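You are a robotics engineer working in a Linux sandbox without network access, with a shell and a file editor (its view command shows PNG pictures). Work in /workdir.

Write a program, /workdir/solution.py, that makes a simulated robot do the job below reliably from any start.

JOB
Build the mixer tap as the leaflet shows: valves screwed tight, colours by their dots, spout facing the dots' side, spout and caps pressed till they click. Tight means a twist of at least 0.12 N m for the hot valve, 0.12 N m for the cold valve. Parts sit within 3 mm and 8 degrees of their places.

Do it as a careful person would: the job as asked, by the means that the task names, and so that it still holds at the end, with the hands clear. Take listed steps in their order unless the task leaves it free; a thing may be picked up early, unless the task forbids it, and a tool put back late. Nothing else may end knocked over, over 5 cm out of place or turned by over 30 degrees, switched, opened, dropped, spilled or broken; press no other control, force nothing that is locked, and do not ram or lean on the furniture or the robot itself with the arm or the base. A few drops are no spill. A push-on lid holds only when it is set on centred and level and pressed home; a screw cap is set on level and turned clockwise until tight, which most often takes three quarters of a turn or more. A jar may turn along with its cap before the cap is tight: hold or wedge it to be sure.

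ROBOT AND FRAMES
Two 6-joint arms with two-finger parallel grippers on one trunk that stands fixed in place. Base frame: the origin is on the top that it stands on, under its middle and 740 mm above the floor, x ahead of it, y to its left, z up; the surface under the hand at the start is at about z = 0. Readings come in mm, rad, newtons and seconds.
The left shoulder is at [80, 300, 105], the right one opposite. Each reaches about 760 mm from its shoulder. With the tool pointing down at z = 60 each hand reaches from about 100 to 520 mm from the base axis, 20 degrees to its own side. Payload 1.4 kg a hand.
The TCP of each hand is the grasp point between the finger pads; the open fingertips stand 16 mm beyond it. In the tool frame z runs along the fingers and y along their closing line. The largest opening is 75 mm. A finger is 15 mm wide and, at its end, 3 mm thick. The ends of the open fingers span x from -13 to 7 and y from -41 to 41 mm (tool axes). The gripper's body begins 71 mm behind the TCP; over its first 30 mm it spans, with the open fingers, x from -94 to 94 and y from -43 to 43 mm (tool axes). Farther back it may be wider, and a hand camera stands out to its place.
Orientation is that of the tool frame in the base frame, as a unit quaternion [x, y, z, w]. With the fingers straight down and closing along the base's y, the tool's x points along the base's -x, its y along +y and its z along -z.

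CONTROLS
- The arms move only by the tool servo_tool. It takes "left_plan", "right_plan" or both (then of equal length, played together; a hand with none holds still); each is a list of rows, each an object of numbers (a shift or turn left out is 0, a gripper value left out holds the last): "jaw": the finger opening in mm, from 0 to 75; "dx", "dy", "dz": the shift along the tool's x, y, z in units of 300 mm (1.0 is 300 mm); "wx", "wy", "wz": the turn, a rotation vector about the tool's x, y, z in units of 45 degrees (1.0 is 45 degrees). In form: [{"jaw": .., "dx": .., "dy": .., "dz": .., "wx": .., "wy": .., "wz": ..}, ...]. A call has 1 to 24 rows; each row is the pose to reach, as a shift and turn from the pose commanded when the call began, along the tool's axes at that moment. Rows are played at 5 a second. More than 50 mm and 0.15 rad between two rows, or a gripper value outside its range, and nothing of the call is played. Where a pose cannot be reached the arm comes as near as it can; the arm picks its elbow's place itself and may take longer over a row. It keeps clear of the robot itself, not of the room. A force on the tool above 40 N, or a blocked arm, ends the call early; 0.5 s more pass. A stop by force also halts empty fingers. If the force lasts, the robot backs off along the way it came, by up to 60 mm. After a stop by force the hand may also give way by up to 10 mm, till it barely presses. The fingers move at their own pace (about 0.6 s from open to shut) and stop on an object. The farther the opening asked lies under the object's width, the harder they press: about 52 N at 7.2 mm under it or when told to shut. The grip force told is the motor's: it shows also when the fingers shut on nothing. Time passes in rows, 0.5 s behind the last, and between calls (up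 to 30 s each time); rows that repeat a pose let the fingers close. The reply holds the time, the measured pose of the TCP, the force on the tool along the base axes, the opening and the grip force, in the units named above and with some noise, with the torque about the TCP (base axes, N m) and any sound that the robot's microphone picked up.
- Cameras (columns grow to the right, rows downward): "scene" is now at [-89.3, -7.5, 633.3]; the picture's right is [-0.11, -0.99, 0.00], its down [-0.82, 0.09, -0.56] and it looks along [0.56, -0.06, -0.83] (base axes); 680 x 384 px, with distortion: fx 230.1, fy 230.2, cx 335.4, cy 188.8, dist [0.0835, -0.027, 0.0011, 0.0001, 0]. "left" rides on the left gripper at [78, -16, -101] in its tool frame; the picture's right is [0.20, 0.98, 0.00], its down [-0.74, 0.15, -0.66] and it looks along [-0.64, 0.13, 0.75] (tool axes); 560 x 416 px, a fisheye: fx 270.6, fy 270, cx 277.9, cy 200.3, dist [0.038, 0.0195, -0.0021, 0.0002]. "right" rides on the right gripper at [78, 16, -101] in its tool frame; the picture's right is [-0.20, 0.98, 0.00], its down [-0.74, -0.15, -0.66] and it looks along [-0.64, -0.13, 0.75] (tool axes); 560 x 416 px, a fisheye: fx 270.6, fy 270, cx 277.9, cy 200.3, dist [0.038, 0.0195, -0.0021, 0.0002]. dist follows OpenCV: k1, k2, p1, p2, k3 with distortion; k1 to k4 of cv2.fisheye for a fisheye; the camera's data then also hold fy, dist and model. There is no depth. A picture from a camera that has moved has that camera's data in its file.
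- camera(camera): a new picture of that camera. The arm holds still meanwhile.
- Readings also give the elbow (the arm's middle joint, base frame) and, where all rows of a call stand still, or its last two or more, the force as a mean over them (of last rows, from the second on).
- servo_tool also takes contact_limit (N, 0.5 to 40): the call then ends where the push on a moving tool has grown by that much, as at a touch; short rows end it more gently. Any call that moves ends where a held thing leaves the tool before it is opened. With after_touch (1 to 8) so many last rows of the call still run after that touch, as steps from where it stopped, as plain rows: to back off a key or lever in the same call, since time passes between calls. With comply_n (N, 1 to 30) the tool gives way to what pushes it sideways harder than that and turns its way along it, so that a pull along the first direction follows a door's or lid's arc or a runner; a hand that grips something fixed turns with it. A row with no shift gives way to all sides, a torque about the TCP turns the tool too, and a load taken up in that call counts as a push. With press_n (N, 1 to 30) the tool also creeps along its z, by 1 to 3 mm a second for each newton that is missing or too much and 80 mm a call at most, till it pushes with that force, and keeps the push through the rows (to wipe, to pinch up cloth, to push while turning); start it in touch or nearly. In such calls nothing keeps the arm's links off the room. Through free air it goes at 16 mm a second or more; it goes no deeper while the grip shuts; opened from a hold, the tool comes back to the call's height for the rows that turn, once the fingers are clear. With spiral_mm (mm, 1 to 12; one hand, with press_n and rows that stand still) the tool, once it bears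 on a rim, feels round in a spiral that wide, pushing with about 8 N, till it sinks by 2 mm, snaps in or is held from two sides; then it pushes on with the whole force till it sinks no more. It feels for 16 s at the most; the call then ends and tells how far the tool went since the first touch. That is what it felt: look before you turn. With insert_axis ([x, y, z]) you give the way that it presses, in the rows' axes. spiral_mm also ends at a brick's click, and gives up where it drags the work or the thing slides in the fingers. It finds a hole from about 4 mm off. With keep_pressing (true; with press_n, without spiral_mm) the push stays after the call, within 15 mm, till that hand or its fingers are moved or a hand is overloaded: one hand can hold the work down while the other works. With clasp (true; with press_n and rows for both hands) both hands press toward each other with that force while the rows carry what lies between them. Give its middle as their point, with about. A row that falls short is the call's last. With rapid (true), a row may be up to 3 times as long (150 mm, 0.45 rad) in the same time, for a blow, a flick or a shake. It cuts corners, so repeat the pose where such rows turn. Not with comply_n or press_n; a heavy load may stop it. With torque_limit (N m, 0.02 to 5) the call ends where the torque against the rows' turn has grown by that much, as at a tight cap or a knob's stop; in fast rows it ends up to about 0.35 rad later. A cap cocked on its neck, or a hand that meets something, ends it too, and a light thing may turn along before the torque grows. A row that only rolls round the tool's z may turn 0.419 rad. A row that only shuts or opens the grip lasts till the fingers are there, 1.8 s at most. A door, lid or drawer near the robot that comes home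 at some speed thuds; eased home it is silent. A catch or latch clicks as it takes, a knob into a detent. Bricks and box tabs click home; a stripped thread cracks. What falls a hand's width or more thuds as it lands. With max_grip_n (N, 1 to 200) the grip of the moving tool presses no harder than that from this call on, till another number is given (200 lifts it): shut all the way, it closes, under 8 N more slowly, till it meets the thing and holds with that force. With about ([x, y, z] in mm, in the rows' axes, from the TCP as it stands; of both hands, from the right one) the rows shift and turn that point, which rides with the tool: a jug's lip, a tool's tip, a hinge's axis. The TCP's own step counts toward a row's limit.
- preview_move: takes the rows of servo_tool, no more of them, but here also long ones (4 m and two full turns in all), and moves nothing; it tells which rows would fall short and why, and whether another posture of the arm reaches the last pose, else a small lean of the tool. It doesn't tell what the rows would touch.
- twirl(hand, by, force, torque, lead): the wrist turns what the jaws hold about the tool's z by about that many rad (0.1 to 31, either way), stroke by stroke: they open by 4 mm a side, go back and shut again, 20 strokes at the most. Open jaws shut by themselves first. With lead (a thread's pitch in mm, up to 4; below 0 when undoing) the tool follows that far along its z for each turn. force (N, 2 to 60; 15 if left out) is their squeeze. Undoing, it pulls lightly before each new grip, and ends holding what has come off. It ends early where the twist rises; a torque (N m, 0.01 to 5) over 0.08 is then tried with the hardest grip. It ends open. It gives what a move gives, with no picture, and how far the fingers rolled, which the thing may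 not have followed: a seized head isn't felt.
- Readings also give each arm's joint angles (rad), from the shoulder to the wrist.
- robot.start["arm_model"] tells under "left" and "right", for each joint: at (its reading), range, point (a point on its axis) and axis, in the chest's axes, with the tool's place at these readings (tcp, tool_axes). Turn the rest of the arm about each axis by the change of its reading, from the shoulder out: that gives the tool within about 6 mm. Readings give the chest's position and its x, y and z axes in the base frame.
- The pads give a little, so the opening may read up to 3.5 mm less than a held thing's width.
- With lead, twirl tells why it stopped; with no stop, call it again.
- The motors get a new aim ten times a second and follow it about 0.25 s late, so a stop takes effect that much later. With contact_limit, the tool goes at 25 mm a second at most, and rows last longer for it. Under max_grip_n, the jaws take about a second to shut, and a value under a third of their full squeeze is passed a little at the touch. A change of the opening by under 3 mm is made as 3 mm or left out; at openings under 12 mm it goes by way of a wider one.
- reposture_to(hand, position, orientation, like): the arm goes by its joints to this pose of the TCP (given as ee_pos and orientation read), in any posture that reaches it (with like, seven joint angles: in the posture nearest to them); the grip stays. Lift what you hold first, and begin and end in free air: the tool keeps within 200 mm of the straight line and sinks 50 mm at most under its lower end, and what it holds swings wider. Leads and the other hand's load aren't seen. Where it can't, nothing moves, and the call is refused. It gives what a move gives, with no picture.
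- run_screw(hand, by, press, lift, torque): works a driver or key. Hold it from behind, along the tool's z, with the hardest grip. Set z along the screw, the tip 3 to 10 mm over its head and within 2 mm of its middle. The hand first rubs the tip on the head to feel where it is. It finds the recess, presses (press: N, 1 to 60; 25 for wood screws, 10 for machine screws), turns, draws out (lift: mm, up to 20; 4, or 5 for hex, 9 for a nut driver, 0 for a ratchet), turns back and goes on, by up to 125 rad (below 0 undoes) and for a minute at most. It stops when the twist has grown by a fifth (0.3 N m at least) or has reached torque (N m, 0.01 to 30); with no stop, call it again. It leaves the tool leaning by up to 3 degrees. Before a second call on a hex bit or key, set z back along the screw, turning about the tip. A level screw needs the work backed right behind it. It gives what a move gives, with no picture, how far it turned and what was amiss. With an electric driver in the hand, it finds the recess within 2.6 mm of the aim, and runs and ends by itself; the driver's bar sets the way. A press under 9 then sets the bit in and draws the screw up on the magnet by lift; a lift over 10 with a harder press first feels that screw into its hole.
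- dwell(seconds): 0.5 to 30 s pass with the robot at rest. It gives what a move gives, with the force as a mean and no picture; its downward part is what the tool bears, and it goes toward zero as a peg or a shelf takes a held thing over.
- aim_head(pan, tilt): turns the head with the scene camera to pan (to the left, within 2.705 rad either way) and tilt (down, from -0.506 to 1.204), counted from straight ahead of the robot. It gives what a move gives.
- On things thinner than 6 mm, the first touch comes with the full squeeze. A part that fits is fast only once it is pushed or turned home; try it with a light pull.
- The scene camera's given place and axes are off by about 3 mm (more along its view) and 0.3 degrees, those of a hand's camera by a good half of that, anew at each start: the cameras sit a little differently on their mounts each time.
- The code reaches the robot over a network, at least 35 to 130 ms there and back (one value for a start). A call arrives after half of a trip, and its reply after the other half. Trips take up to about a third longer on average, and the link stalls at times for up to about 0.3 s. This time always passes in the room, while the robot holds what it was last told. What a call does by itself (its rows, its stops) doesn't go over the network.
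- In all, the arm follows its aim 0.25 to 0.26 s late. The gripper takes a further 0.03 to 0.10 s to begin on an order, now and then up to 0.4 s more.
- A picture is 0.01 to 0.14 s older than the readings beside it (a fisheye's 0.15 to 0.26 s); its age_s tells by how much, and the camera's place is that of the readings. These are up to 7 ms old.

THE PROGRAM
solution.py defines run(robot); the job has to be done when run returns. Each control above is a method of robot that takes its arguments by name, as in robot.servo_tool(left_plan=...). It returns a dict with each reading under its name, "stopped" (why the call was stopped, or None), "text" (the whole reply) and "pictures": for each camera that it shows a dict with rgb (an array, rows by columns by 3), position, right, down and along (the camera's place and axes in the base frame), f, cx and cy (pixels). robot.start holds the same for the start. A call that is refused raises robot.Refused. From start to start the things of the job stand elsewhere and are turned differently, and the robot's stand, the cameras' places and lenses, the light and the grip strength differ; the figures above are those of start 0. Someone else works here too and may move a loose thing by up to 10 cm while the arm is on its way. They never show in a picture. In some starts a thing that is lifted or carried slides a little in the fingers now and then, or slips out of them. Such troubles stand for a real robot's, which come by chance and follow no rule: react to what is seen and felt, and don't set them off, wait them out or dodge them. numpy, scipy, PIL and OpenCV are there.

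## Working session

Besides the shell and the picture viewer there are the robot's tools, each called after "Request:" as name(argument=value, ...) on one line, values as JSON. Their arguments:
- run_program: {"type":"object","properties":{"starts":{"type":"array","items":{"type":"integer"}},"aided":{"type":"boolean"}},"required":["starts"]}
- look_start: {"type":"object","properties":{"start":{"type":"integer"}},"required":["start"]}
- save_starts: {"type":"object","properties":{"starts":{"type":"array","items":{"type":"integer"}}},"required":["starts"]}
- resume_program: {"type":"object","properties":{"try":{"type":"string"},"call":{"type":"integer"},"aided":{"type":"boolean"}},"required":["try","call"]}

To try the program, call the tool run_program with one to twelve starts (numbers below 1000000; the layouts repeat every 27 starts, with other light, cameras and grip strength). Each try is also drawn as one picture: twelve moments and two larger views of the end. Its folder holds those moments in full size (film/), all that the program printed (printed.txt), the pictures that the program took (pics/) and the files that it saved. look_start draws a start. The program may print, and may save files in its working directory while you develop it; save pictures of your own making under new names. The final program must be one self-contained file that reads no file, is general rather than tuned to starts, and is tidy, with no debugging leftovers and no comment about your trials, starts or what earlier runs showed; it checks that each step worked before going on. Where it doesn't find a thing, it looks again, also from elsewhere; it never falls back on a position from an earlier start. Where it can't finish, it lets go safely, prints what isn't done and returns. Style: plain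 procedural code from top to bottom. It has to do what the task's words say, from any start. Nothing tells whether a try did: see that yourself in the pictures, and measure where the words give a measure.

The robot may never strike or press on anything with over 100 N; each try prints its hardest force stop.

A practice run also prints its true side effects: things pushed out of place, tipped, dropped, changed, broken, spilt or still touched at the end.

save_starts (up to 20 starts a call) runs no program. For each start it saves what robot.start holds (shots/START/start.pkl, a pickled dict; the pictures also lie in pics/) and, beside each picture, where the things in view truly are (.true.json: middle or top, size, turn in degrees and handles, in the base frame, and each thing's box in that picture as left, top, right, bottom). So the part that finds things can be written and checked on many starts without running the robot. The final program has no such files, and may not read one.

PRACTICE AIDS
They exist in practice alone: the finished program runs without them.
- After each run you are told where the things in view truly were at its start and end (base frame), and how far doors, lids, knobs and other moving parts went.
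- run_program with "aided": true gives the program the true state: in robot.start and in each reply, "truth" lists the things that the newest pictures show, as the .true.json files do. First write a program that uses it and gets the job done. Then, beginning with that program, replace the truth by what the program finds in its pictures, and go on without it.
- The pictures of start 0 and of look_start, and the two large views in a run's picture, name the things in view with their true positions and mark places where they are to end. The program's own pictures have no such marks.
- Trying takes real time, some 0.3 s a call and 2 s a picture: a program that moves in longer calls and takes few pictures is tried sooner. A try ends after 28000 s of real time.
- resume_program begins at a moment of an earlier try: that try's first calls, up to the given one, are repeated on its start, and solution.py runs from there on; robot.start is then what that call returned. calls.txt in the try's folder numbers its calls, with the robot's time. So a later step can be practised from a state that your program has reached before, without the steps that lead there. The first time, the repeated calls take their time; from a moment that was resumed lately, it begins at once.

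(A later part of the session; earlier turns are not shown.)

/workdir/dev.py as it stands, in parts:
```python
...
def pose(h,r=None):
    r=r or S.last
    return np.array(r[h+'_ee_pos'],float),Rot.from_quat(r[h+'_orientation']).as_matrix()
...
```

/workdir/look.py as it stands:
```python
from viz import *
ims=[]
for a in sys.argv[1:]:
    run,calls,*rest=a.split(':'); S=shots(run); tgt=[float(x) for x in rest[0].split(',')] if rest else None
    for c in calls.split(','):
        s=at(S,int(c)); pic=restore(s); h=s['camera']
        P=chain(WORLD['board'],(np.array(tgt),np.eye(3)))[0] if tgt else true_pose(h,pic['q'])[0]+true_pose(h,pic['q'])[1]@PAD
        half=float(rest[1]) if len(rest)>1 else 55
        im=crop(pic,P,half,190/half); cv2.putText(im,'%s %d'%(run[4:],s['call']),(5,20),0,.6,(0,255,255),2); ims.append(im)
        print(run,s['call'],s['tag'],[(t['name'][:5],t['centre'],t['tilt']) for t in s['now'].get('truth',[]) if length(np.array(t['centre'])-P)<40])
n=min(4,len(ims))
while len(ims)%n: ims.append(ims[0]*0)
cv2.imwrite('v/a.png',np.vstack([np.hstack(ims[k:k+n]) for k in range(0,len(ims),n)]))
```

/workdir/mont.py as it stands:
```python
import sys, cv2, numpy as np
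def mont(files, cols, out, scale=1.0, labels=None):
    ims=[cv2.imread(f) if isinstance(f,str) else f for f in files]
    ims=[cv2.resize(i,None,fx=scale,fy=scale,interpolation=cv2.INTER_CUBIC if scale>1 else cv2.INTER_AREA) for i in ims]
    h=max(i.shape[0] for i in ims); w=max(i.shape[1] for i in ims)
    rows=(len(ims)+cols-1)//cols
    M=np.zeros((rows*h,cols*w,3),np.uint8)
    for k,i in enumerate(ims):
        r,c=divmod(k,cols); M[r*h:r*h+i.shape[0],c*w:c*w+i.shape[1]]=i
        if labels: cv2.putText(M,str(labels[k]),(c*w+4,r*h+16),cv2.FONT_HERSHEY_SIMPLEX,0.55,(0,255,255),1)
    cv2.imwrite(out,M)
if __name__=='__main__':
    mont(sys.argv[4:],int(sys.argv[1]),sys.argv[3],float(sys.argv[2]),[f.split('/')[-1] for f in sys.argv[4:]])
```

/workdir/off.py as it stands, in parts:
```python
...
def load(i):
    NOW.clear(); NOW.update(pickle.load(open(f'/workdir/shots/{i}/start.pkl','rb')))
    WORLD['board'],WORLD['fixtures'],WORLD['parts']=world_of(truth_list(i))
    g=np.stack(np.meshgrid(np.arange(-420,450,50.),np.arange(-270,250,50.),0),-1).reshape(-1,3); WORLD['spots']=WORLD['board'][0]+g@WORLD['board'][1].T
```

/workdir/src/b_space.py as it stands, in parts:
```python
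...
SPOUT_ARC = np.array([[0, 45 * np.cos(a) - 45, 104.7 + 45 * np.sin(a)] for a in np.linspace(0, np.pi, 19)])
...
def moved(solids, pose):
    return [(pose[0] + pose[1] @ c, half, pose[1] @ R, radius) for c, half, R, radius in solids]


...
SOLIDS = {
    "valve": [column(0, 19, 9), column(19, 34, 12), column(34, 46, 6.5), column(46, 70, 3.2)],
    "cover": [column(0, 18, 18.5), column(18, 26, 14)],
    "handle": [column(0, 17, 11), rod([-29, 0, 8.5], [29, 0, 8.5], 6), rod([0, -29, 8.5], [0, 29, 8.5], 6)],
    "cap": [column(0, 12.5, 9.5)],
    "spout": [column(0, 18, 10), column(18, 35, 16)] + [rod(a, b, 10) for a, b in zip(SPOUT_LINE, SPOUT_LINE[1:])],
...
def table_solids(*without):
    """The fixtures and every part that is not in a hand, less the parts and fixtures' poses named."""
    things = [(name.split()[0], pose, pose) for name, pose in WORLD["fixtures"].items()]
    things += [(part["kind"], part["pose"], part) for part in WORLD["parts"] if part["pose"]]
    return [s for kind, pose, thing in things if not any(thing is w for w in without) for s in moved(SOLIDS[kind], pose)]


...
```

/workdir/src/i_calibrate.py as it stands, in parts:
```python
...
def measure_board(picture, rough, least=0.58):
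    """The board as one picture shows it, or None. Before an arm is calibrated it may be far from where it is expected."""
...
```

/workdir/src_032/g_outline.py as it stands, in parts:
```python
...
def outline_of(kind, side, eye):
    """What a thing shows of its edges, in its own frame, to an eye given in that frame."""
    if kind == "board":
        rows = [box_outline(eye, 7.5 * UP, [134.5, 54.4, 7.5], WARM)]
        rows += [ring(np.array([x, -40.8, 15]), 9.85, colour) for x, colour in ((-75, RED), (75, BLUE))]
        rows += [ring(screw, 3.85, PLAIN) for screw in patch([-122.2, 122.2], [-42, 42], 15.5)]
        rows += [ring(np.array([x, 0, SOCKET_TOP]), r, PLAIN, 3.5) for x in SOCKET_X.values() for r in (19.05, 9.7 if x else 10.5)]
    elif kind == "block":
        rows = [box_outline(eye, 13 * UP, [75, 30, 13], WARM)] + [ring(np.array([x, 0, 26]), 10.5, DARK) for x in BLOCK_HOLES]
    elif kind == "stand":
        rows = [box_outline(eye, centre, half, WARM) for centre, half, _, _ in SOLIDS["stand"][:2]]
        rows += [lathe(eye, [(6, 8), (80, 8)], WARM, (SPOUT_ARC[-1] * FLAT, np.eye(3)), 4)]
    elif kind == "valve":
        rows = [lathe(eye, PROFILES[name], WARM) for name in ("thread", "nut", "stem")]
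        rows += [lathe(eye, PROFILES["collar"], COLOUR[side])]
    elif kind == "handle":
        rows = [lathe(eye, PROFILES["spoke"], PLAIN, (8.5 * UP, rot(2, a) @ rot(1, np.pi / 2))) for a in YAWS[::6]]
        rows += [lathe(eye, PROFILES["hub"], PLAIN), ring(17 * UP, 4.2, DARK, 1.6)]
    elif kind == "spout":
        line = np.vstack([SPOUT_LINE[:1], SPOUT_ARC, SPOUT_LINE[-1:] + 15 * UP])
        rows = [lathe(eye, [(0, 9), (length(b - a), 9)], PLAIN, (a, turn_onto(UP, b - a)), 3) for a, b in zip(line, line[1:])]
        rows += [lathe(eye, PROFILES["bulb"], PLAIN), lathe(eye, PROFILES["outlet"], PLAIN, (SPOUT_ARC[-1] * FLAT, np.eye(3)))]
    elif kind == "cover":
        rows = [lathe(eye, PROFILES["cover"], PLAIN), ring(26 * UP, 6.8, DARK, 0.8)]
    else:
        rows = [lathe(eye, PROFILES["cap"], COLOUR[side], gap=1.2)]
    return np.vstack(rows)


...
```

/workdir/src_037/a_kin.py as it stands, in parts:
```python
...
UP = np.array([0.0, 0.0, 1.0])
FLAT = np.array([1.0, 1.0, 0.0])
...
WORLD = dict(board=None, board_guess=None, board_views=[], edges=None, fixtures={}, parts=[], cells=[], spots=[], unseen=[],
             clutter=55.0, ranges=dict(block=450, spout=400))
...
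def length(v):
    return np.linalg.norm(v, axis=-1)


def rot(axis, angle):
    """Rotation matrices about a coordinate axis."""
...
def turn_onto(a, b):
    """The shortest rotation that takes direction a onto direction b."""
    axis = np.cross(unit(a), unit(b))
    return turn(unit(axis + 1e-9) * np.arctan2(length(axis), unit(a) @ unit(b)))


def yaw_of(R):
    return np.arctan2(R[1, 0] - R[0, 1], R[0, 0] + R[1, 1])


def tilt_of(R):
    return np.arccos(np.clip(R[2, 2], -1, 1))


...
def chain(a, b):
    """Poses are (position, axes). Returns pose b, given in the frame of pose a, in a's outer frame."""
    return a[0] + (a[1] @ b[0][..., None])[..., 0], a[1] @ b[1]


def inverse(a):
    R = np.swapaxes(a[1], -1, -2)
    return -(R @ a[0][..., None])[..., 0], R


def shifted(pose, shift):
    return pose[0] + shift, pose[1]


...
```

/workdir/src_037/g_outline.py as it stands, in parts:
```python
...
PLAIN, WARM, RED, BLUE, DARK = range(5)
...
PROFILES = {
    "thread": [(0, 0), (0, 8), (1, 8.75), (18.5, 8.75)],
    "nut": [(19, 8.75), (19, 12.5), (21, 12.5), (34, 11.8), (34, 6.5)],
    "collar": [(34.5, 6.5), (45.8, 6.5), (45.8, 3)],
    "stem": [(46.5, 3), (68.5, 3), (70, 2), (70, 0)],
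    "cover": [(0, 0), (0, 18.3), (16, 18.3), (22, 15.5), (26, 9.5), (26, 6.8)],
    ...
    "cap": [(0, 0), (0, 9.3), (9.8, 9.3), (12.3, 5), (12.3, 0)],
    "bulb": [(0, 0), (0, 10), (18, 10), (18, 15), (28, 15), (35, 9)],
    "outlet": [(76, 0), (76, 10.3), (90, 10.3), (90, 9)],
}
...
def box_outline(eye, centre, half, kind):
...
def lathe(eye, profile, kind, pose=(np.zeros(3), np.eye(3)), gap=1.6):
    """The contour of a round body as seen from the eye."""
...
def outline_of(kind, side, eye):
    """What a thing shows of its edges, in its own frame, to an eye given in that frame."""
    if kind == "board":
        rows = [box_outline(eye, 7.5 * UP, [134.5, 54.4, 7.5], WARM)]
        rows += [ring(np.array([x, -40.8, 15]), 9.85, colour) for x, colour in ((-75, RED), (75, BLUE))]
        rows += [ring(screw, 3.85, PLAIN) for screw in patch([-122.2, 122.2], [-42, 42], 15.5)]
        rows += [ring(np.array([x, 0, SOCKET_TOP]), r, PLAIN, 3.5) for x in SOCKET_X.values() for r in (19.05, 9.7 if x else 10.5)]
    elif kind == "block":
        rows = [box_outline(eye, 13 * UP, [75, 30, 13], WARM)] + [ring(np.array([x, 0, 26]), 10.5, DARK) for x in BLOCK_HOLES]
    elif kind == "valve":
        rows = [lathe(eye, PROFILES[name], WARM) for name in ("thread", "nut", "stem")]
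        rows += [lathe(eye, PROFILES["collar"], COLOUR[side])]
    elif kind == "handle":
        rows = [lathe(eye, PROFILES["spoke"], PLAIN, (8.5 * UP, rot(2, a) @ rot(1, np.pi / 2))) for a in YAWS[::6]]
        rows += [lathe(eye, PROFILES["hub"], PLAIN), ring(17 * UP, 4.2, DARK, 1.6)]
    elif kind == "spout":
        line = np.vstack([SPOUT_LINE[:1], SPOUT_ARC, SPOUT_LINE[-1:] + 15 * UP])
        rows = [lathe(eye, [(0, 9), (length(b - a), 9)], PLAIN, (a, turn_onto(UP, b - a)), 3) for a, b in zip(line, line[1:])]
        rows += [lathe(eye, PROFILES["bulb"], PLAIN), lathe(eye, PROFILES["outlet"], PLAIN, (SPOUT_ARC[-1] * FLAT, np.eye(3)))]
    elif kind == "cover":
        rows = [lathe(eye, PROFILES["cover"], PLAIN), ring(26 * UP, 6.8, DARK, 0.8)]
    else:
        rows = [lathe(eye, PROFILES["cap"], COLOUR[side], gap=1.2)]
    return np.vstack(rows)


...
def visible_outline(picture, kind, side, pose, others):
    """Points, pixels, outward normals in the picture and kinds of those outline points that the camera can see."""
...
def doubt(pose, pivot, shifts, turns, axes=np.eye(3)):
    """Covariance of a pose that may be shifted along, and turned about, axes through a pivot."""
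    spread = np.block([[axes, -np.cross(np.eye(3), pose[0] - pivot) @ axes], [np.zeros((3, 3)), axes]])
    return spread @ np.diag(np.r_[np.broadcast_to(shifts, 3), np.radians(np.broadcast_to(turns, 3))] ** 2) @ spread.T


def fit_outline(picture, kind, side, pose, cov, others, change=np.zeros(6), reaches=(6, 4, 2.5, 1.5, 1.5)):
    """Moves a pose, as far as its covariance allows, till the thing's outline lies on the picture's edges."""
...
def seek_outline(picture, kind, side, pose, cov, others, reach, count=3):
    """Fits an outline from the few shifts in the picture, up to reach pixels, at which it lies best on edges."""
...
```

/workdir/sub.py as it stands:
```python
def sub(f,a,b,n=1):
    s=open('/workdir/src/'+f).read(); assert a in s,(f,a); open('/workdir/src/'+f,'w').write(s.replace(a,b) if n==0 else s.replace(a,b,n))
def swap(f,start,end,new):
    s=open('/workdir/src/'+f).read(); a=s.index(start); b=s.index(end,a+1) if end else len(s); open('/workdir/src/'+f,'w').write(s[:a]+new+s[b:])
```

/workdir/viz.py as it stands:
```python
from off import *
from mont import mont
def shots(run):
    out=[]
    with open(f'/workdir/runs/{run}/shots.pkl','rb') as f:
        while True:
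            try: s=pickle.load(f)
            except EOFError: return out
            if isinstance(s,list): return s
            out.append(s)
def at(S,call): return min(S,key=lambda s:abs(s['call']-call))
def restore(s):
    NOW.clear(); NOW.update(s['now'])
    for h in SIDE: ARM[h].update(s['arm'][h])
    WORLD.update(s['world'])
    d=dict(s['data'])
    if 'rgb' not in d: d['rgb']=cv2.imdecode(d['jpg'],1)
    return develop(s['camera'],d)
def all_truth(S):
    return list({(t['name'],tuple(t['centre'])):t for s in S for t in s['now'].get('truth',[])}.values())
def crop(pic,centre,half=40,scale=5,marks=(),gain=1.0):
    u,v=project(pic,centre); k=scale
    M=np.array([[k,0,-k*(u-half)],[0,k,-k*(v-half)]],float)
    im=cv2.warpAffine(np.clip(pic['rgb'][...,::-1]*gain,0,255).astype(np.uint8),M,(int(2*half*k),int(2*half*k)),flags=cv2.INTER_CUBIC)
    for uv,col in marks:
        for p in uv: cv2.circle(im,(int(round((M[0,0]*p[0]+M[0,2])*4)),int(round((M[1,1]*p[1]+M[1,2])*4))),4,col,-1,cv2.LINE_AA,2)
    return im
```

```bash
cd /workdir && cat q12.py off.py; ls runs | awk -F_ '{printf "%s ", $0}' | cut -c1-1500; python3 look.py 041_start19:611:0,0,75:30 041_start19:581:200,120,30:60 041_start4:698:200,120,30:60
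```

```text
from viz import *
from multiprocessing import Pool
def one(run):
  out=[]
  S=shots(run); T=all_truth(S); sp=[t for t in T if t['name']=='spout']
  sp=sp[0]; B=rot(2,np.radians(sp['yaw'])); vs=[np.array(t['centre']) for t in T if 'valve' in t['name'] and t['centre'][2] in(75,77) and t['tilt']<2]
  o=np.array(sp['centre'])*FLAT-B@[200,105,0]
  a=[v*FLAT for v in vs if length(v*FLAT-o-B@[75,0,0])<10]; b=[v*FLAT for v in vs if length(v*FLAT-o+B@[75,0,0])<10]
  o=(np.mean(a,0)+np.mean(b,0))/2
  for s in S:
    if not s['tag'].endswith('feed'): continue
    pic=restore(s); h=s['camera']; held=ARM[h]['held']; kind=held['kind']
    if kind!='spout': continue
    others=table_solids(WORLD['board'])+held_solids(pic)
    f=seek_outline(pic,'board',None,WORLD['board'],doubt(WORLD['board'],pic['eye'],3,1),others,8,2)
    b=f['pose']; tool=true_pose(h,pic['q']); pose=chain(tool,held['gripped'])
    c=[t for t in s['now']['truth'] if t['name']=='spout']
    if not c: continue
    tc=(np.array(c[0]['centre'])-o)@B; sight=unit(pose[0]-pic['eye'])@b[1]
    def est(p):
        l=chain(inverse(b),p); return l[0]+l[1]@[0,-44.5,80]
    row=[est(pose)-tc]
    for sg in(2,10):
        fit=seek_outline(pic,kind,held['side'],pose,doubt(pose,tool[0]+tool[1]@PAD,[sg,.6,sg],[1.5,2.5,1.5],tool[1]),table_solids(),8); row.append(est(fit['pose'])-tc)
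    out.append('%s %d b%.2f/%d tc %s tilt %.0f sight %s prior %s s2 %s s10 %s share %.2f foot %s tilt %.1f'%(run,s['call'],f['share'],f['support'],tc,c[0]['tilt'],sight,*row,fit['share'],chain(inverse(b),fit['pose'])[0],np.degrees(tilt_of(b[1].T@fit['pose'][1]))))
  return out
if __name__=='__main__':
    with Pool(2) as P: print('\n'.join(sum(P.map(one,['027_start22','037_start1','037_start15','037_start25','037_start7','037_start9'][1:]),[])))
import glob,json,pickle,time,sys
import numpy as np
for f in sorted(glob.glob('/workdir/src/[a-y]_*.py')): exec(compile(open(f).read(),f,'exec'))
np.set_printoptions(precision=2,suppress=True,linewidth=170)
KINDS={'valve cover':'cover','cross handle':'handle','hot valve':'valve','cold valve':'valve','index cap':'cap','spout':'spout'}
def truth_pose(t):
    R=rot(2,np.radians(t['yaw']))@rot(1,np.radians(t['tilt'])); c=np.array(t['centre'],float); k=KINDS.get(t['name'])
    if k=='spout': return c-R@[0,-44.5,80.5],R
    if k is None: return c*FLAT,R
    return c-R[:,2]*{'valve':35,'cover':13,'handle':8.5,'cap':6.25}[k],R
def truth_list(i):
    T={}
    for c in ['scene','left','right']:
        for t in json.load(open(f'/workdir/shots/{i}/pics/000_{c}.true.json'))['things']: T[(t['name'],tuple(t['centre']))]=t
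    return list(T.values())
def world_of(T):
    sp=[t for t in T if t['name']=='spout'][0]; B=rot(2,np.radians(sp['yaw'])); b=np.array(sp['centre'])*FLAT-B@[200,105,0]
    board=(b,B); F=dict(board=board,block=chain(board,(np.array([-250.,90,0]),np.eye(3))),stand=(truth_pose(sp)[0]*FLAT,B),wall=chain(board,(np.array([0,480.,0]),np.eye(3))))
    P=[]
    for t in T:
        if t['name']=='tap leaflet': F['leaflet']=truth_pose(t)
        else: P.append(dict(kind=KINDS[t['name']],side=t['name'].split()[0] if KINDS[t['name']]=='valve' else None,pose=truth_pose(t),seated=False))
    return board,F,P
def load(i):
    NOW.clear(); NOW.update(pickle.load(open(f'/workdir/shots/{i}/start.pkl','rb')))
    WORLD['board'],WORLD['fixtures'],WORLD['parts']=world_of(truth_list(i))
    g=np.stack(np.meshgrid(np.arange(-420,450,50.),np.arange(-270,250,50.),0),-1).reshape(-1,3); WORLD['spots']=WORLD['board'][0]+g@WORLD['board'][1].T
002_start1 004_start0 005_start0 006_start0 007_start0 008_start22 009_start22 010_start22 011_start22 012_start22 013_start22 014_start22 015_start22 016_start22 017_start22 018_start22 019_start22 020_start12 020_start22 020_start25 020_start8 021_start22 022_start12 022_start8 023_start0 023_start11 023_start12 023_start16 023_start19 023_start23 023_start24 023_start4 023_start8 024_start22 025_start0 025_start14 025_start16 025_start19 025_start4 025_start8 026_start22 027_start22 028_start1 028_start2 028_start3 028_start5 028_start7 028_start9 029_start0 029_start16 029_start5 030_start16 031_start15 031_start16 031_start4 031_start5 031_start6 031_start8 032_start9 033_start1 033_start15 033_start25 033_start3 034_start1 035_start25 036_start15 037_start1 037_start15 037_start25 037_start7 037_start9 038_start7 039_start7 040_start7 041_start16 041_start19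 041_start4 041_start5 041_start6 041_start8 
041_start19 611 mount/put_in_place/feed/cross_check []
041_start19 581 mount/put_in_place []
041_start4 698 mount/put_in_place []
```

View /workdir/v/a.png

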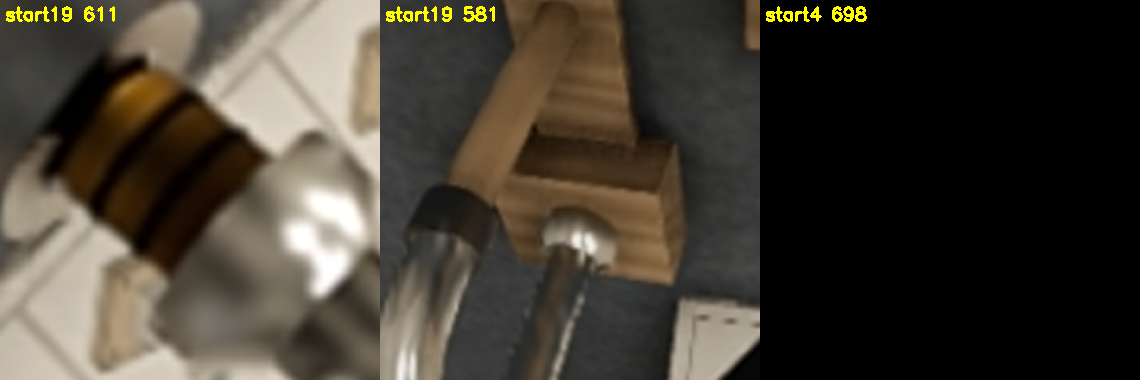

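```bash
cd /workdir && cp -r src src_041 && cat > ed.py <<'E'
from sub import *
sub('g_outline.py','''    "bulb": [(0, 0), (0, 10), (18, 10), (18, 15), (28, 15), (35, 9)],
''','''    "spigot": [(0, 0), (0, 10), (17.5, 10)],
    "bulb": [(18, 10), (18, 15), (28, 15), (35, 9)],
''')
sub('g_outline.py','''    elif kind == "valve":
        rows = [lathe(eye, PROFILES[name], WARM)''','''    elif kind == "stand":
        rows = [box_outline(eye, centre, half, WARM) for centre, half, _, _ in SOLIDS["stand"][:2]]
        rows += [lathe(eye, [(8, 8), (80, 8)], WARM, (SPOUT_ARC[-1] * FLAT, np.eye(3)), 4)]
    elif kind == "valve":
        rows = [lathe(eye, PROFILES[name], WARM)''')
sub('g_outline.py','''        rows += [lathe(eye, PROFILES["bulb"], PLAIN), lathe(''','''        rows += [lathe(eye, PROFILES["spigot"], WARM, gap=1.2), lathe(eye, PROFILES["bulb"], PLAIN)]
        rows += [lathe(''')
E
python3 ed.py && cat > q21.py <<'E'
from viz import *
ims=[]
for run in sys.argv[1:]:
    S=shots(run); W=[s for s in S if s['tag'].startswith('mount')][0]; rows=[]
    for s in S:
        if not s['tag'].startswith('survey_parts'): continue
        s=dict(s,arm=W['arm'],world=W['world']); s['arm']={h:dict(a,held=None) for h,a in W['arm'].items()}
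        pic=restore(s); b=WORLD['board']; pose=chain(b,(np.array([200.,150,0]),np.eye(3)))
        old=WORLD['fixtures']['stand']
        for p in WORLD['parts']:
            if p['kind']=='spout': p['pose']=shifted(pose,7*UP)
        others=table_solids(old)
        f=seek_outline(pic,'stand',None,pose,doubt(pose,pose[0],[6,6,1.5],[.3,.3,1.5]),others,18,4)
        if f['support']>3:
            l=chain(inverse(pose),f['pose']); rows.append('%d d%d %.2f/%d %s %.1f'%(s['call'],length(pose[0]-pic['eye']),f['share'],f['support'],np.round(l[0],1),np.degrees(yaw_of(l[1]))))
            if len(ims)<8 and length(pose[0]-pic['eye'])<380 and f['support']>25 and s['call']%2:
                ims.append(crop(pic,pose[0]+pose[1]@[0,-45,30],65,3,[(visible_outline(pic,'stand',None,f['pose'],others)[1],(0,255,0))]))
    print(run,'kept',chain(inverse(pose),old)[0]); print('  '+'\n  '.join(rows[:14]))
while len(ims)%4: ims.append(ims[0]*0)
cv2.imwrite('v/a.png',np.vstack([np.hstack(ims[k:k+4]) for k in range(0,len(ims),4)]))
E
python3 q21.py 041_start4 041_start8 041_start16 041_start5
```

```text
041_start4 kept [ 1.85 -1.38 -0.46]
  13 d456 0.65/78 [2.2 0.6 0. ] -0.2
  16 d384 0.49/41 [-0.3  3.1  0.1] 0.2
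  29 d348 0.67/29 [0.2 0.6 0.3] 0.0
  31 d441 0.54/46 [4.2 3.9 0.4] 0.2
  36 d398 0.73/74 [1.  1.1 0.4] 0.4
  41 d386 0.63/71 [ 1.1  1.  -0.5] 0.9
  44 d268 0.77/33 [-2.5  2.1 -0.8] -0.2
  56 d284 0.68/78 [ 1.  -0.2  0.1] 0.4
  59 d381 0.72/49 [4.9 2.5 0.3] 0.3
  62 d249 0.88/61 [ 1.  -0.5 -0.7] 0.1
  65 d386 0.68/25 [4.6 2.2 0.2] 0.0
  68 d249 0.68/62 [ 1.5 -0.5  0.8] -0.4
  71 d371 0.60/55 [3.6 0.7 0.3] 0.0
  78 d421 0.54/9 [ 4.4 -1.  -0.1] -0.1
041_start8 kept [ 2.3  -1.15  0.06]
  13 d488 0.63/71 [ 2.1 -3.8 -1.1] 0.6
  16 d469 0.57/57 [0.1 0.5 0.1] 0.4
  19 d616 0.66/64 [-4.1 -0.7 -0.5] -0.1
  27 d527 0.74/71 [-4.6 -3.  -1. ] -0.4
  29 d512 0.81/97 [-1.3  1.4 -1.4] 0.1
  32 d510 0.71/62 [0.6 1.5 0.1] 0.7
  37 d486 0.59/63 [ 0.3  0.2 -0.6] 0.8
  40 d482 0.58/55 [ 1.5 -0.1 -0.6] 0.3
  45 d433 0.81/95 [-2.1 -0.2 -0.4] -0.3
  53 d481 0.66/75 [-4.7 -2.1 -2. ] -0.4
  56 d515 0.51/66 [-3.2  2.1 -0.5] 1.1
  58 d346 0.74/29 [ 1. -0. -0.] 0.4
  62 d331 0.71/10 [ 0.7 -0.4  0. ] 0.1
  67 d292 0.61/75 [ 0.2 -0.8 -0. ] 0.0
041_start16 kept [ 3.69 -3.46  0.47]
  16 d369 0.87/20 [ 0.7  3.8 -0.2] -0.1
  18 d491 0.82/91 [-5.6  0.9 -2. ] -0.2
  24 d430 0.62/64 [ 1.7  0.9 -0.7] 0.2
  30 d257 0.68/73 [ 0.1 -0.2 -1.1] -0.3
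  32 d421 0.84/65 [-1.  -1.2 -0.2] 0.2
  37 d477 0.56/52 [-0.8  2.6 -0.1] 0.9
  40 d458 0.63/61 [-2.1 -2.8  0.2] -0.7
  42 d468 0.61/80 [2.1 0.2 0. ] 0.6
  44 d478 0.61/70 [-0.5  1.7 -0.4] 0.1
  46 d510 0.65/67 [-1.  -1.8  0.1] 0.1
  48 d462 0.75/89 [-1.1 -0.7  0.1] -0.4
  51 d426 0.58/26 [ 0.2  0.8 -0.2] -0.1
  54 d546 0.86/71 [-4.3  0.3 -0.5] -0.7
  59 d542 0.63/66 [ 0.3 -5.4 -1. ] 0.1
041_start5 kept [ 1.5  -3.71 -0.53]
  13 d432 0.83/30 [ 4.8  1.1 -0.7] 0.0
  17 d570 0.55/70 [-1.4  0.2 -0.7] 0.5
  24 d554 0.72/65 [-0.6 -1.5 -0.4] 0.3
  26 d409 0.61/26 [1.5 1.7 0.1] 0.2
  32 d438 0.69/69 [4.7 3.6 0.1] 0.4
  37 d391 0.37/12 [-1.4 -0.5 -0.1] -0.3
  42 d346 0.61/14 [-1.9  1.6 -0.1] 0.1
  45 d356 0.55/63 [1.9 0.6 0.4] -0.2
  49 d316 0.97/12 [-1.8  5.  -0.2] -0.4
  55 d379 0.51/59 [ 0.3 -0.3 -0.2] 0.1
  64 d369 0.58/25 [ 2.4 -0.3  0.2] 0.3
  67 d325 0.61/57 [ 3.1 -0.5  1.8] -1.2
  72 d276 0.97/11 [2.2 2.  0.2] 0.5
  76 d330 0.54/42 [4.6 3.7 0.7] 0.0
```

View /workdir/v/a.png

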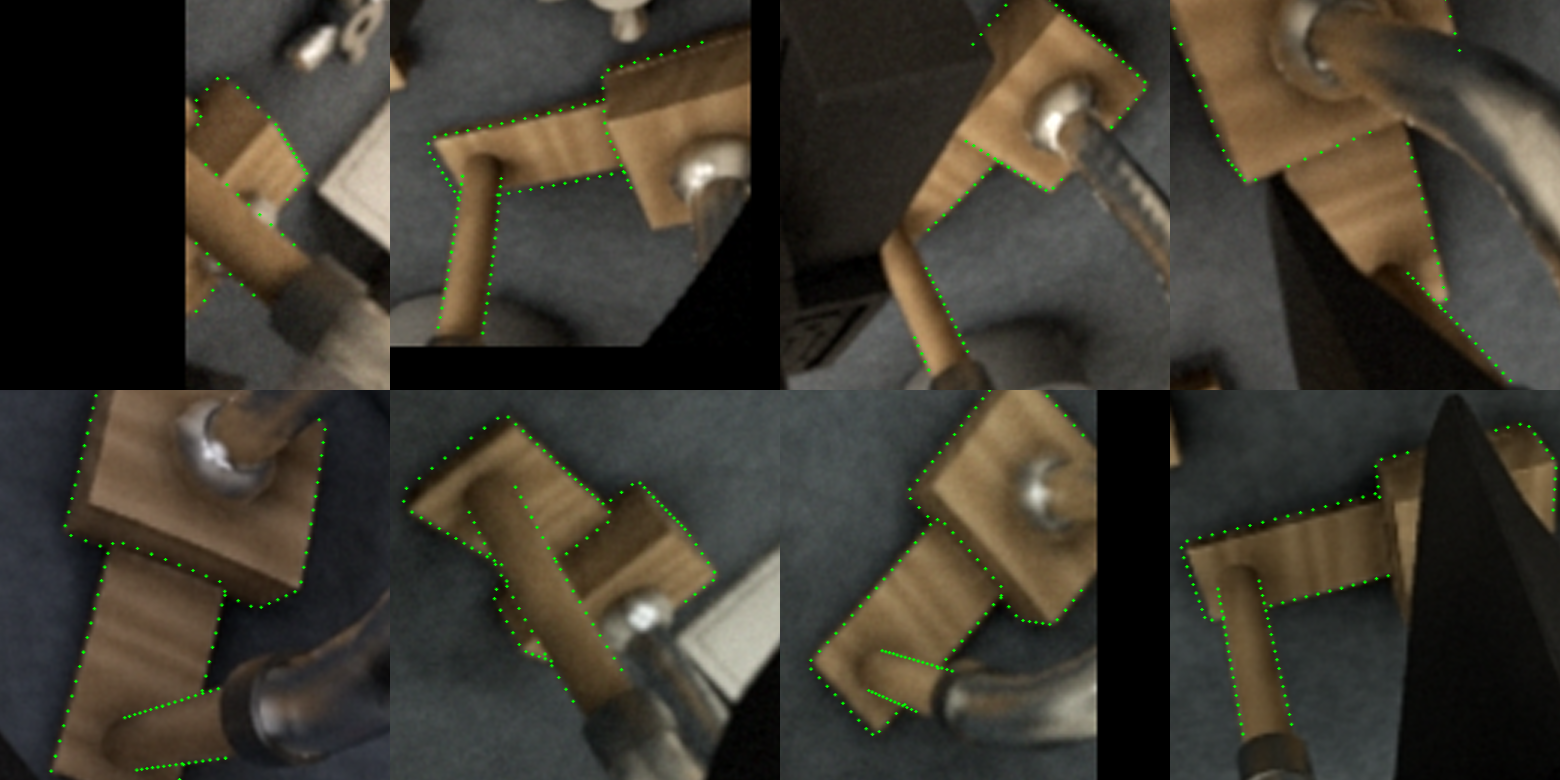

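```bash
cd /workdir && cat > q22.py <<'E'
from viz import *
ims=[]
for a in sys.argv[1:]:
    run,calls,yaw=a.split(':'); S=shots(run)
    for c in calls.split(','):
        s=at(S,int(c)); pic=restore(s); f=measure_board(pic,False,.42); b=f['pose'] if f else WORLD['board']
        sp=[p for p in WORLD['parts'] if p['kind']=='spout'][0]
        pose=chain(b,(np.array([0,0,43.]),rot(2,np.radians(float(yaw))))); others=table_solids(sp,WORLD['board'])+moved(SOLIDS['board'],b)
        fit=seek_outline(pic,'spout',None,pose,doubt(pose,pose[0],[.4,.4,.5],[.5,.5,3]),others,6)
        l=chain(inverse(b),fit['pose']); print(run,c,'board',bool(f),'%.2f/%d'%(fit['share'],fit['support']),l[0],'yaw %.1f tilt %.1f'%(np.degrees(yaw_of(l[1])),np.degrees(tilt_of(l[1]))),'eye',chain(inverse(b),(pic['eye'],np.eye(3)))[0])
        ims.append(crop(pic,pose[0]+pose[1]@[0,-45,95],100,2.5,[(visible_outline(pic,'spout',None,pose,others)[1],(0,255,0))]))
while len(ims)%3: ims.append(ims[0]*0)
cv2.imwrite('v/a.png',np.vstack([np.hstack(ims[k:k+3]) for k in range(0,len(ims),3)]))
E
python3 q22.py 041_start19:677,696,717,627:4 041_start4:837,859:13
```

```text
041_start19 677 board True 0.48/87 [-0.08  0.11 43.06] yaw 7.7 tilt 0.3 eye [-27.36 -55.99 326.75]
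041_start19 696 board True 0.47/90 [-0.23  0.1  42.72] yaw 3.2 tilt 0.5 eye [-101.68  -56.58  327.92]
041_start19 717 board True 0.56/99 [-0.07 -0.07 42.96] yaw 3.3 tilt 0.3 eye [ -80.09 -103.81  299.61]
041_start19 627 board True 0.57/115 [-0.28  0.07 43.32] yaw 3.4 tilt 0.6 eye [  83.15 -196.56  125.64]
041_start4 837 board True 0.56/64 [-0.05  0.05 43.07] yaw 13.1 tilt 0.2 eye [  5.27 -44.92 335.19]
041_start4 859 board True 0.45/65 [-0.1  -0.01 43.08] yaw 13.0 tilt 0.4 eye [ 29.53 -79.92 344.65]
```

View /workdir/v/a.png

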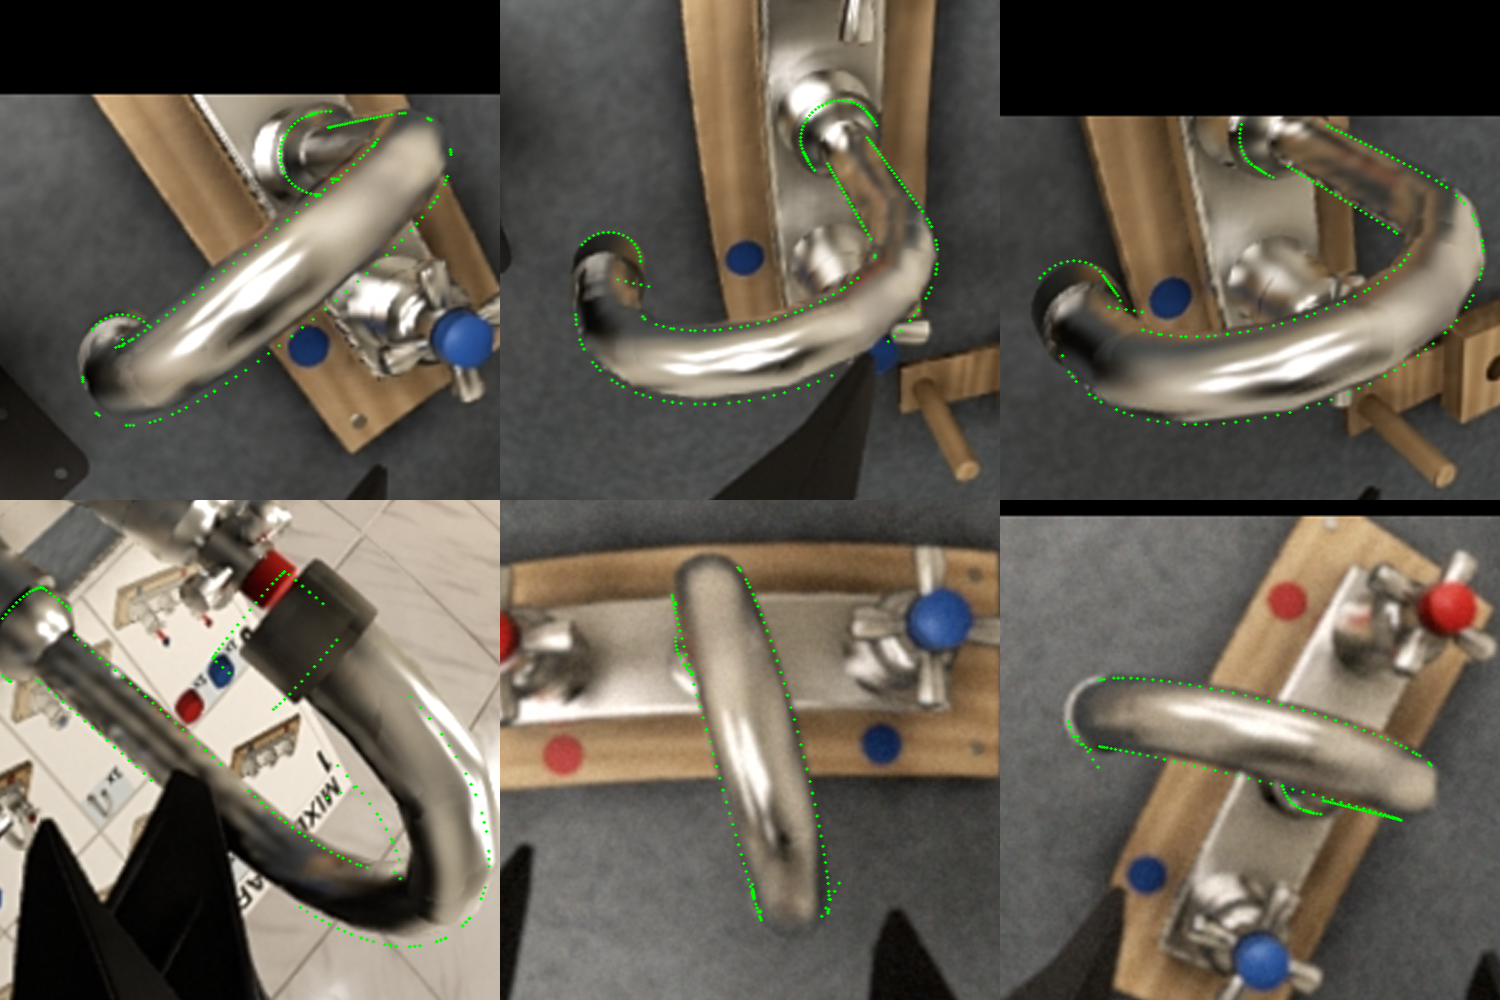

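```bash
cd /workdir && python3 - <<'E'
import json
for i in (0,4,8):
  for t in json.load(open(f'shots/{i}/pics/000_scene.true.json'))['things']:
    if t['name']=='spout' or i==0: print({k:v for k,v in t.items() if k!='box'})
E
```

```text
{'name': 'valve cover', 'centre': [269.0, 278.0, 13.0], 'size': [37.0, 37.0, 26.0], 'yaw': -43.0, 'tilt': 0, 'foot_top_z': [0.0, 26.0]}
{'name': 'cross handle', 'centre': [773.0, 263.0, 9.0], 'size': [58.0, 58.0, 17.0], 'yaw': 146.0, 'tilt': 0, 'foot_top_z': [0.0, 17.0]}
{'name': 'valve cover', 'centre': [363.0, 332.0, 13.0], 'size': [37.0, 37.0, 26.0], 'yaw': 164.0, 'tilt': 0, 'foot_top_z': [0.0, 26.0]}
{'name': 'cross handle', 'centre': [153.0, 114.0, 9.0], 'size': [58.0, 58.0, 17.0], 'yaw': 32.0, 'tilt': 0, 'foot_top_z': [0.0, 17.0]}
{'name': 'hot valve', 'centre': [514.0, 249.0, 11.0], 'size': [25.0, 25.0, 70.0], 'yaw': -153.0, 'tilt': 98, 'foot_top_z': [-6.0, 28.0]}
{'name': 'index cap', 'centre': [148.0, -147.0, 6.0], 'size': [19.0, 19.0, 12.0], 'yaw': 49.0, 'tilt': 0, 'foot_top_z': [0.0, 13.0]}
{'name': 'cold valve', 'centre': [562.0, 321.0, 11.0], 'size': [25.0, 25.0, 70.0], 'yaw': -90.0, 'tilt': 98, 'foot_top_z': [-6.0, 28.0]}
{'name': 'index cap', 'centre': [496.0, 410.0, 6.0], 'size': [19.0, 19.0, 12.0], 'yaw': -43.0, 'tilt': 0, 'foot_top_z': [0.0, 13.0]}
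{'name': 'spout', 'centre': [295.0, -69.0, 88.0], 'size': [32.0, 118.0, 161.0], 'yaw': -135.0, 'tilt': 0, 'foot_top_z': [7.0, 168.0]}
{'name': 'tap leaflet', 'centre': [565.0, 35.0, 133.0], 'size': [420.0, 193.0, 265.0], 'yaw': -139.0, 'tilt': 0, 'foot_top_z': [0.0, 265.0]}
{'name': 'spout', 'centre': [160.0, -107.0, 88.0], 'size': [32.0, 118.0, 161.0], 'yaw': 180.0, 'tilt': 0, 'foot_top_z': [7.0, 168.0]}
{'name': 'spout', 'centre': [599.0, -306.0, 88.0], 'size': [32.0, 118.0, 161.0], 'yaw': -45.0, 'tilt': 0, 'foot_top_z': [7.0, 168.0]}
```

```bash
cd /workdir && cat > q23.py <<'E'
from viz import *
data=[]
for run,c0,c1 in (('041_start19',672,740),('041_start4',832,1030),('041_start5',713,730)):
    S=shots(run)
    for s in S:
        if not c0<=s['call']<=c1: continue
        T=[t for t in s['now'].get('truth',[]) if t['name']=='spout']
        pic=restore(s); f=measure_board(pic,False,.6)
        if not f or not T: continue
        b=f['pose']; sp=[p for p in WORLD['parts'] if p['kind']=='spout'][0]
        yaw=(T[0]['yaw']-np.degrees(yaw_of(WORLD['board'][1]))+180)%360-180
        pose=chain(b,(np.array([0,0,43.]),rot(2,np.radians(yaw)))); others=table_solids(sp,WORLD['board'])+moved(SOLIDS['board'],b)
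        if len(visible_outline(pic,'spout',None,pose,others)[0])>60: data.append((pic,pose,others))
for run in ('041_start19','041_start4','041_start5','041_start6','041_start16','041_start8'):
    S=shots(run); n=0
    for s in S:
        if not 80<s['call']<290 or any(a['held'] for a in s['arm'].values()): continue
        pic=restore(s); old=WORLD['fixtures']['stand']; pose=chain(WORLD['board'],(np.array([200.,150,0]),np.eye(3)))
        if length(pose[0]-pic['eye'])>380: continue
        f=seek_outline(pic,'stand',None,pose,doubt(pose,pic['eye'],2,.5),table_solids(old),10,2)
        if f['support']>55 and f['share']>.6 and n<4:
            sp=[p for p in WORLD['parts'] if p['kind']=='spout'][0]; n+=1
            data.append((pic,shifted(f['pose'],7*UP),table_solids(sp,old)+moved(SOLIDS['stand'],f['pose'])))
print(len(data))
par=dict(r=9,R=45,zc=104.7,ro=10.3,z0=76,z1=90,rb=15,zb0=18,zb1=28,zb2=35)
def rows_of(eye,p):
    arc=np.array([[0,p['R']*np.cos(a)-p['R'],p['zc']+p['R']*np.sin(a)] for a in np.linspace(0,np.pi,19)])
    line=np.vstack([[0,0,p['zb2']],arc,[0,-2*p['R'],p['z1']+1]])
    rows=[lathe(eye,[(0,p['r']),(length(b-a),p['r'])],PLAIN,(a,turn_onto(UP,b-a)),3) for a,b in zip(line,line[1:])]
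    rows+=[lathe(eye,[(p['zb0'],10),(p['zb0'],p['rb']),(p['zb1'],p['rb']),(p['zb2'],9)],PLAIN)]
    rows+=[lathe(eye,[(p['z0'],0),(p['z0'],p['ro']),(p['z1'],p['ro']),(p['z1'],9)],PLAIN,(arc[-1]*FLAT,np.eye(3)))]
    return np.vstack(rows)
def score(p):
    global outline_of
    outline_of=lambda k,s,eye:rows_of(eye,p)
    import off; off.outline_of=outline_of
    t=[fit_outline(pic,'spout',None,pose,doubt(pose,pose[0],[.3,.3,.3],[.3,.3,.6]),others,reaches=(2.5,1.5)) for pic,pose,others in data]
    return np.mean([f['share'] for f in t])
best=score(par); print(best)
for step in (1,.5):
  for k in par:
    for sgn in (1,-1):
        while True:
            p=dict(par); p[k]+=sgn*step*(.4 if k[0]=='r' else 1); v=score(p)
            if v<=best+.0005: break
            best,par=v,p
  print(best,par,flush=True)
E
time python3 q23.py
```

```text
25
0.46016942480492284
0.5114254488748813 {'r': 9, 'R': 45, 'zc': 105.7, 'ro': 10.700000000000001, 'z0': 77, 'z1': 94, 'rb': 15.8, 'zb0': 18, 'zb1': 27, 'zb2': 35}
0.5162694673721954 {'r': 9, 'R': 45, 'zc': 106.7, 'ro': 10.700000000000001, 'z0': 77, 'z1': 94, 'rb': 15.8, 'zb0': 18, 'zb1': 27, 'zb2': 34.5}
real	0m49.399s
user	0m48.331s
sys	0m0.511s
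```

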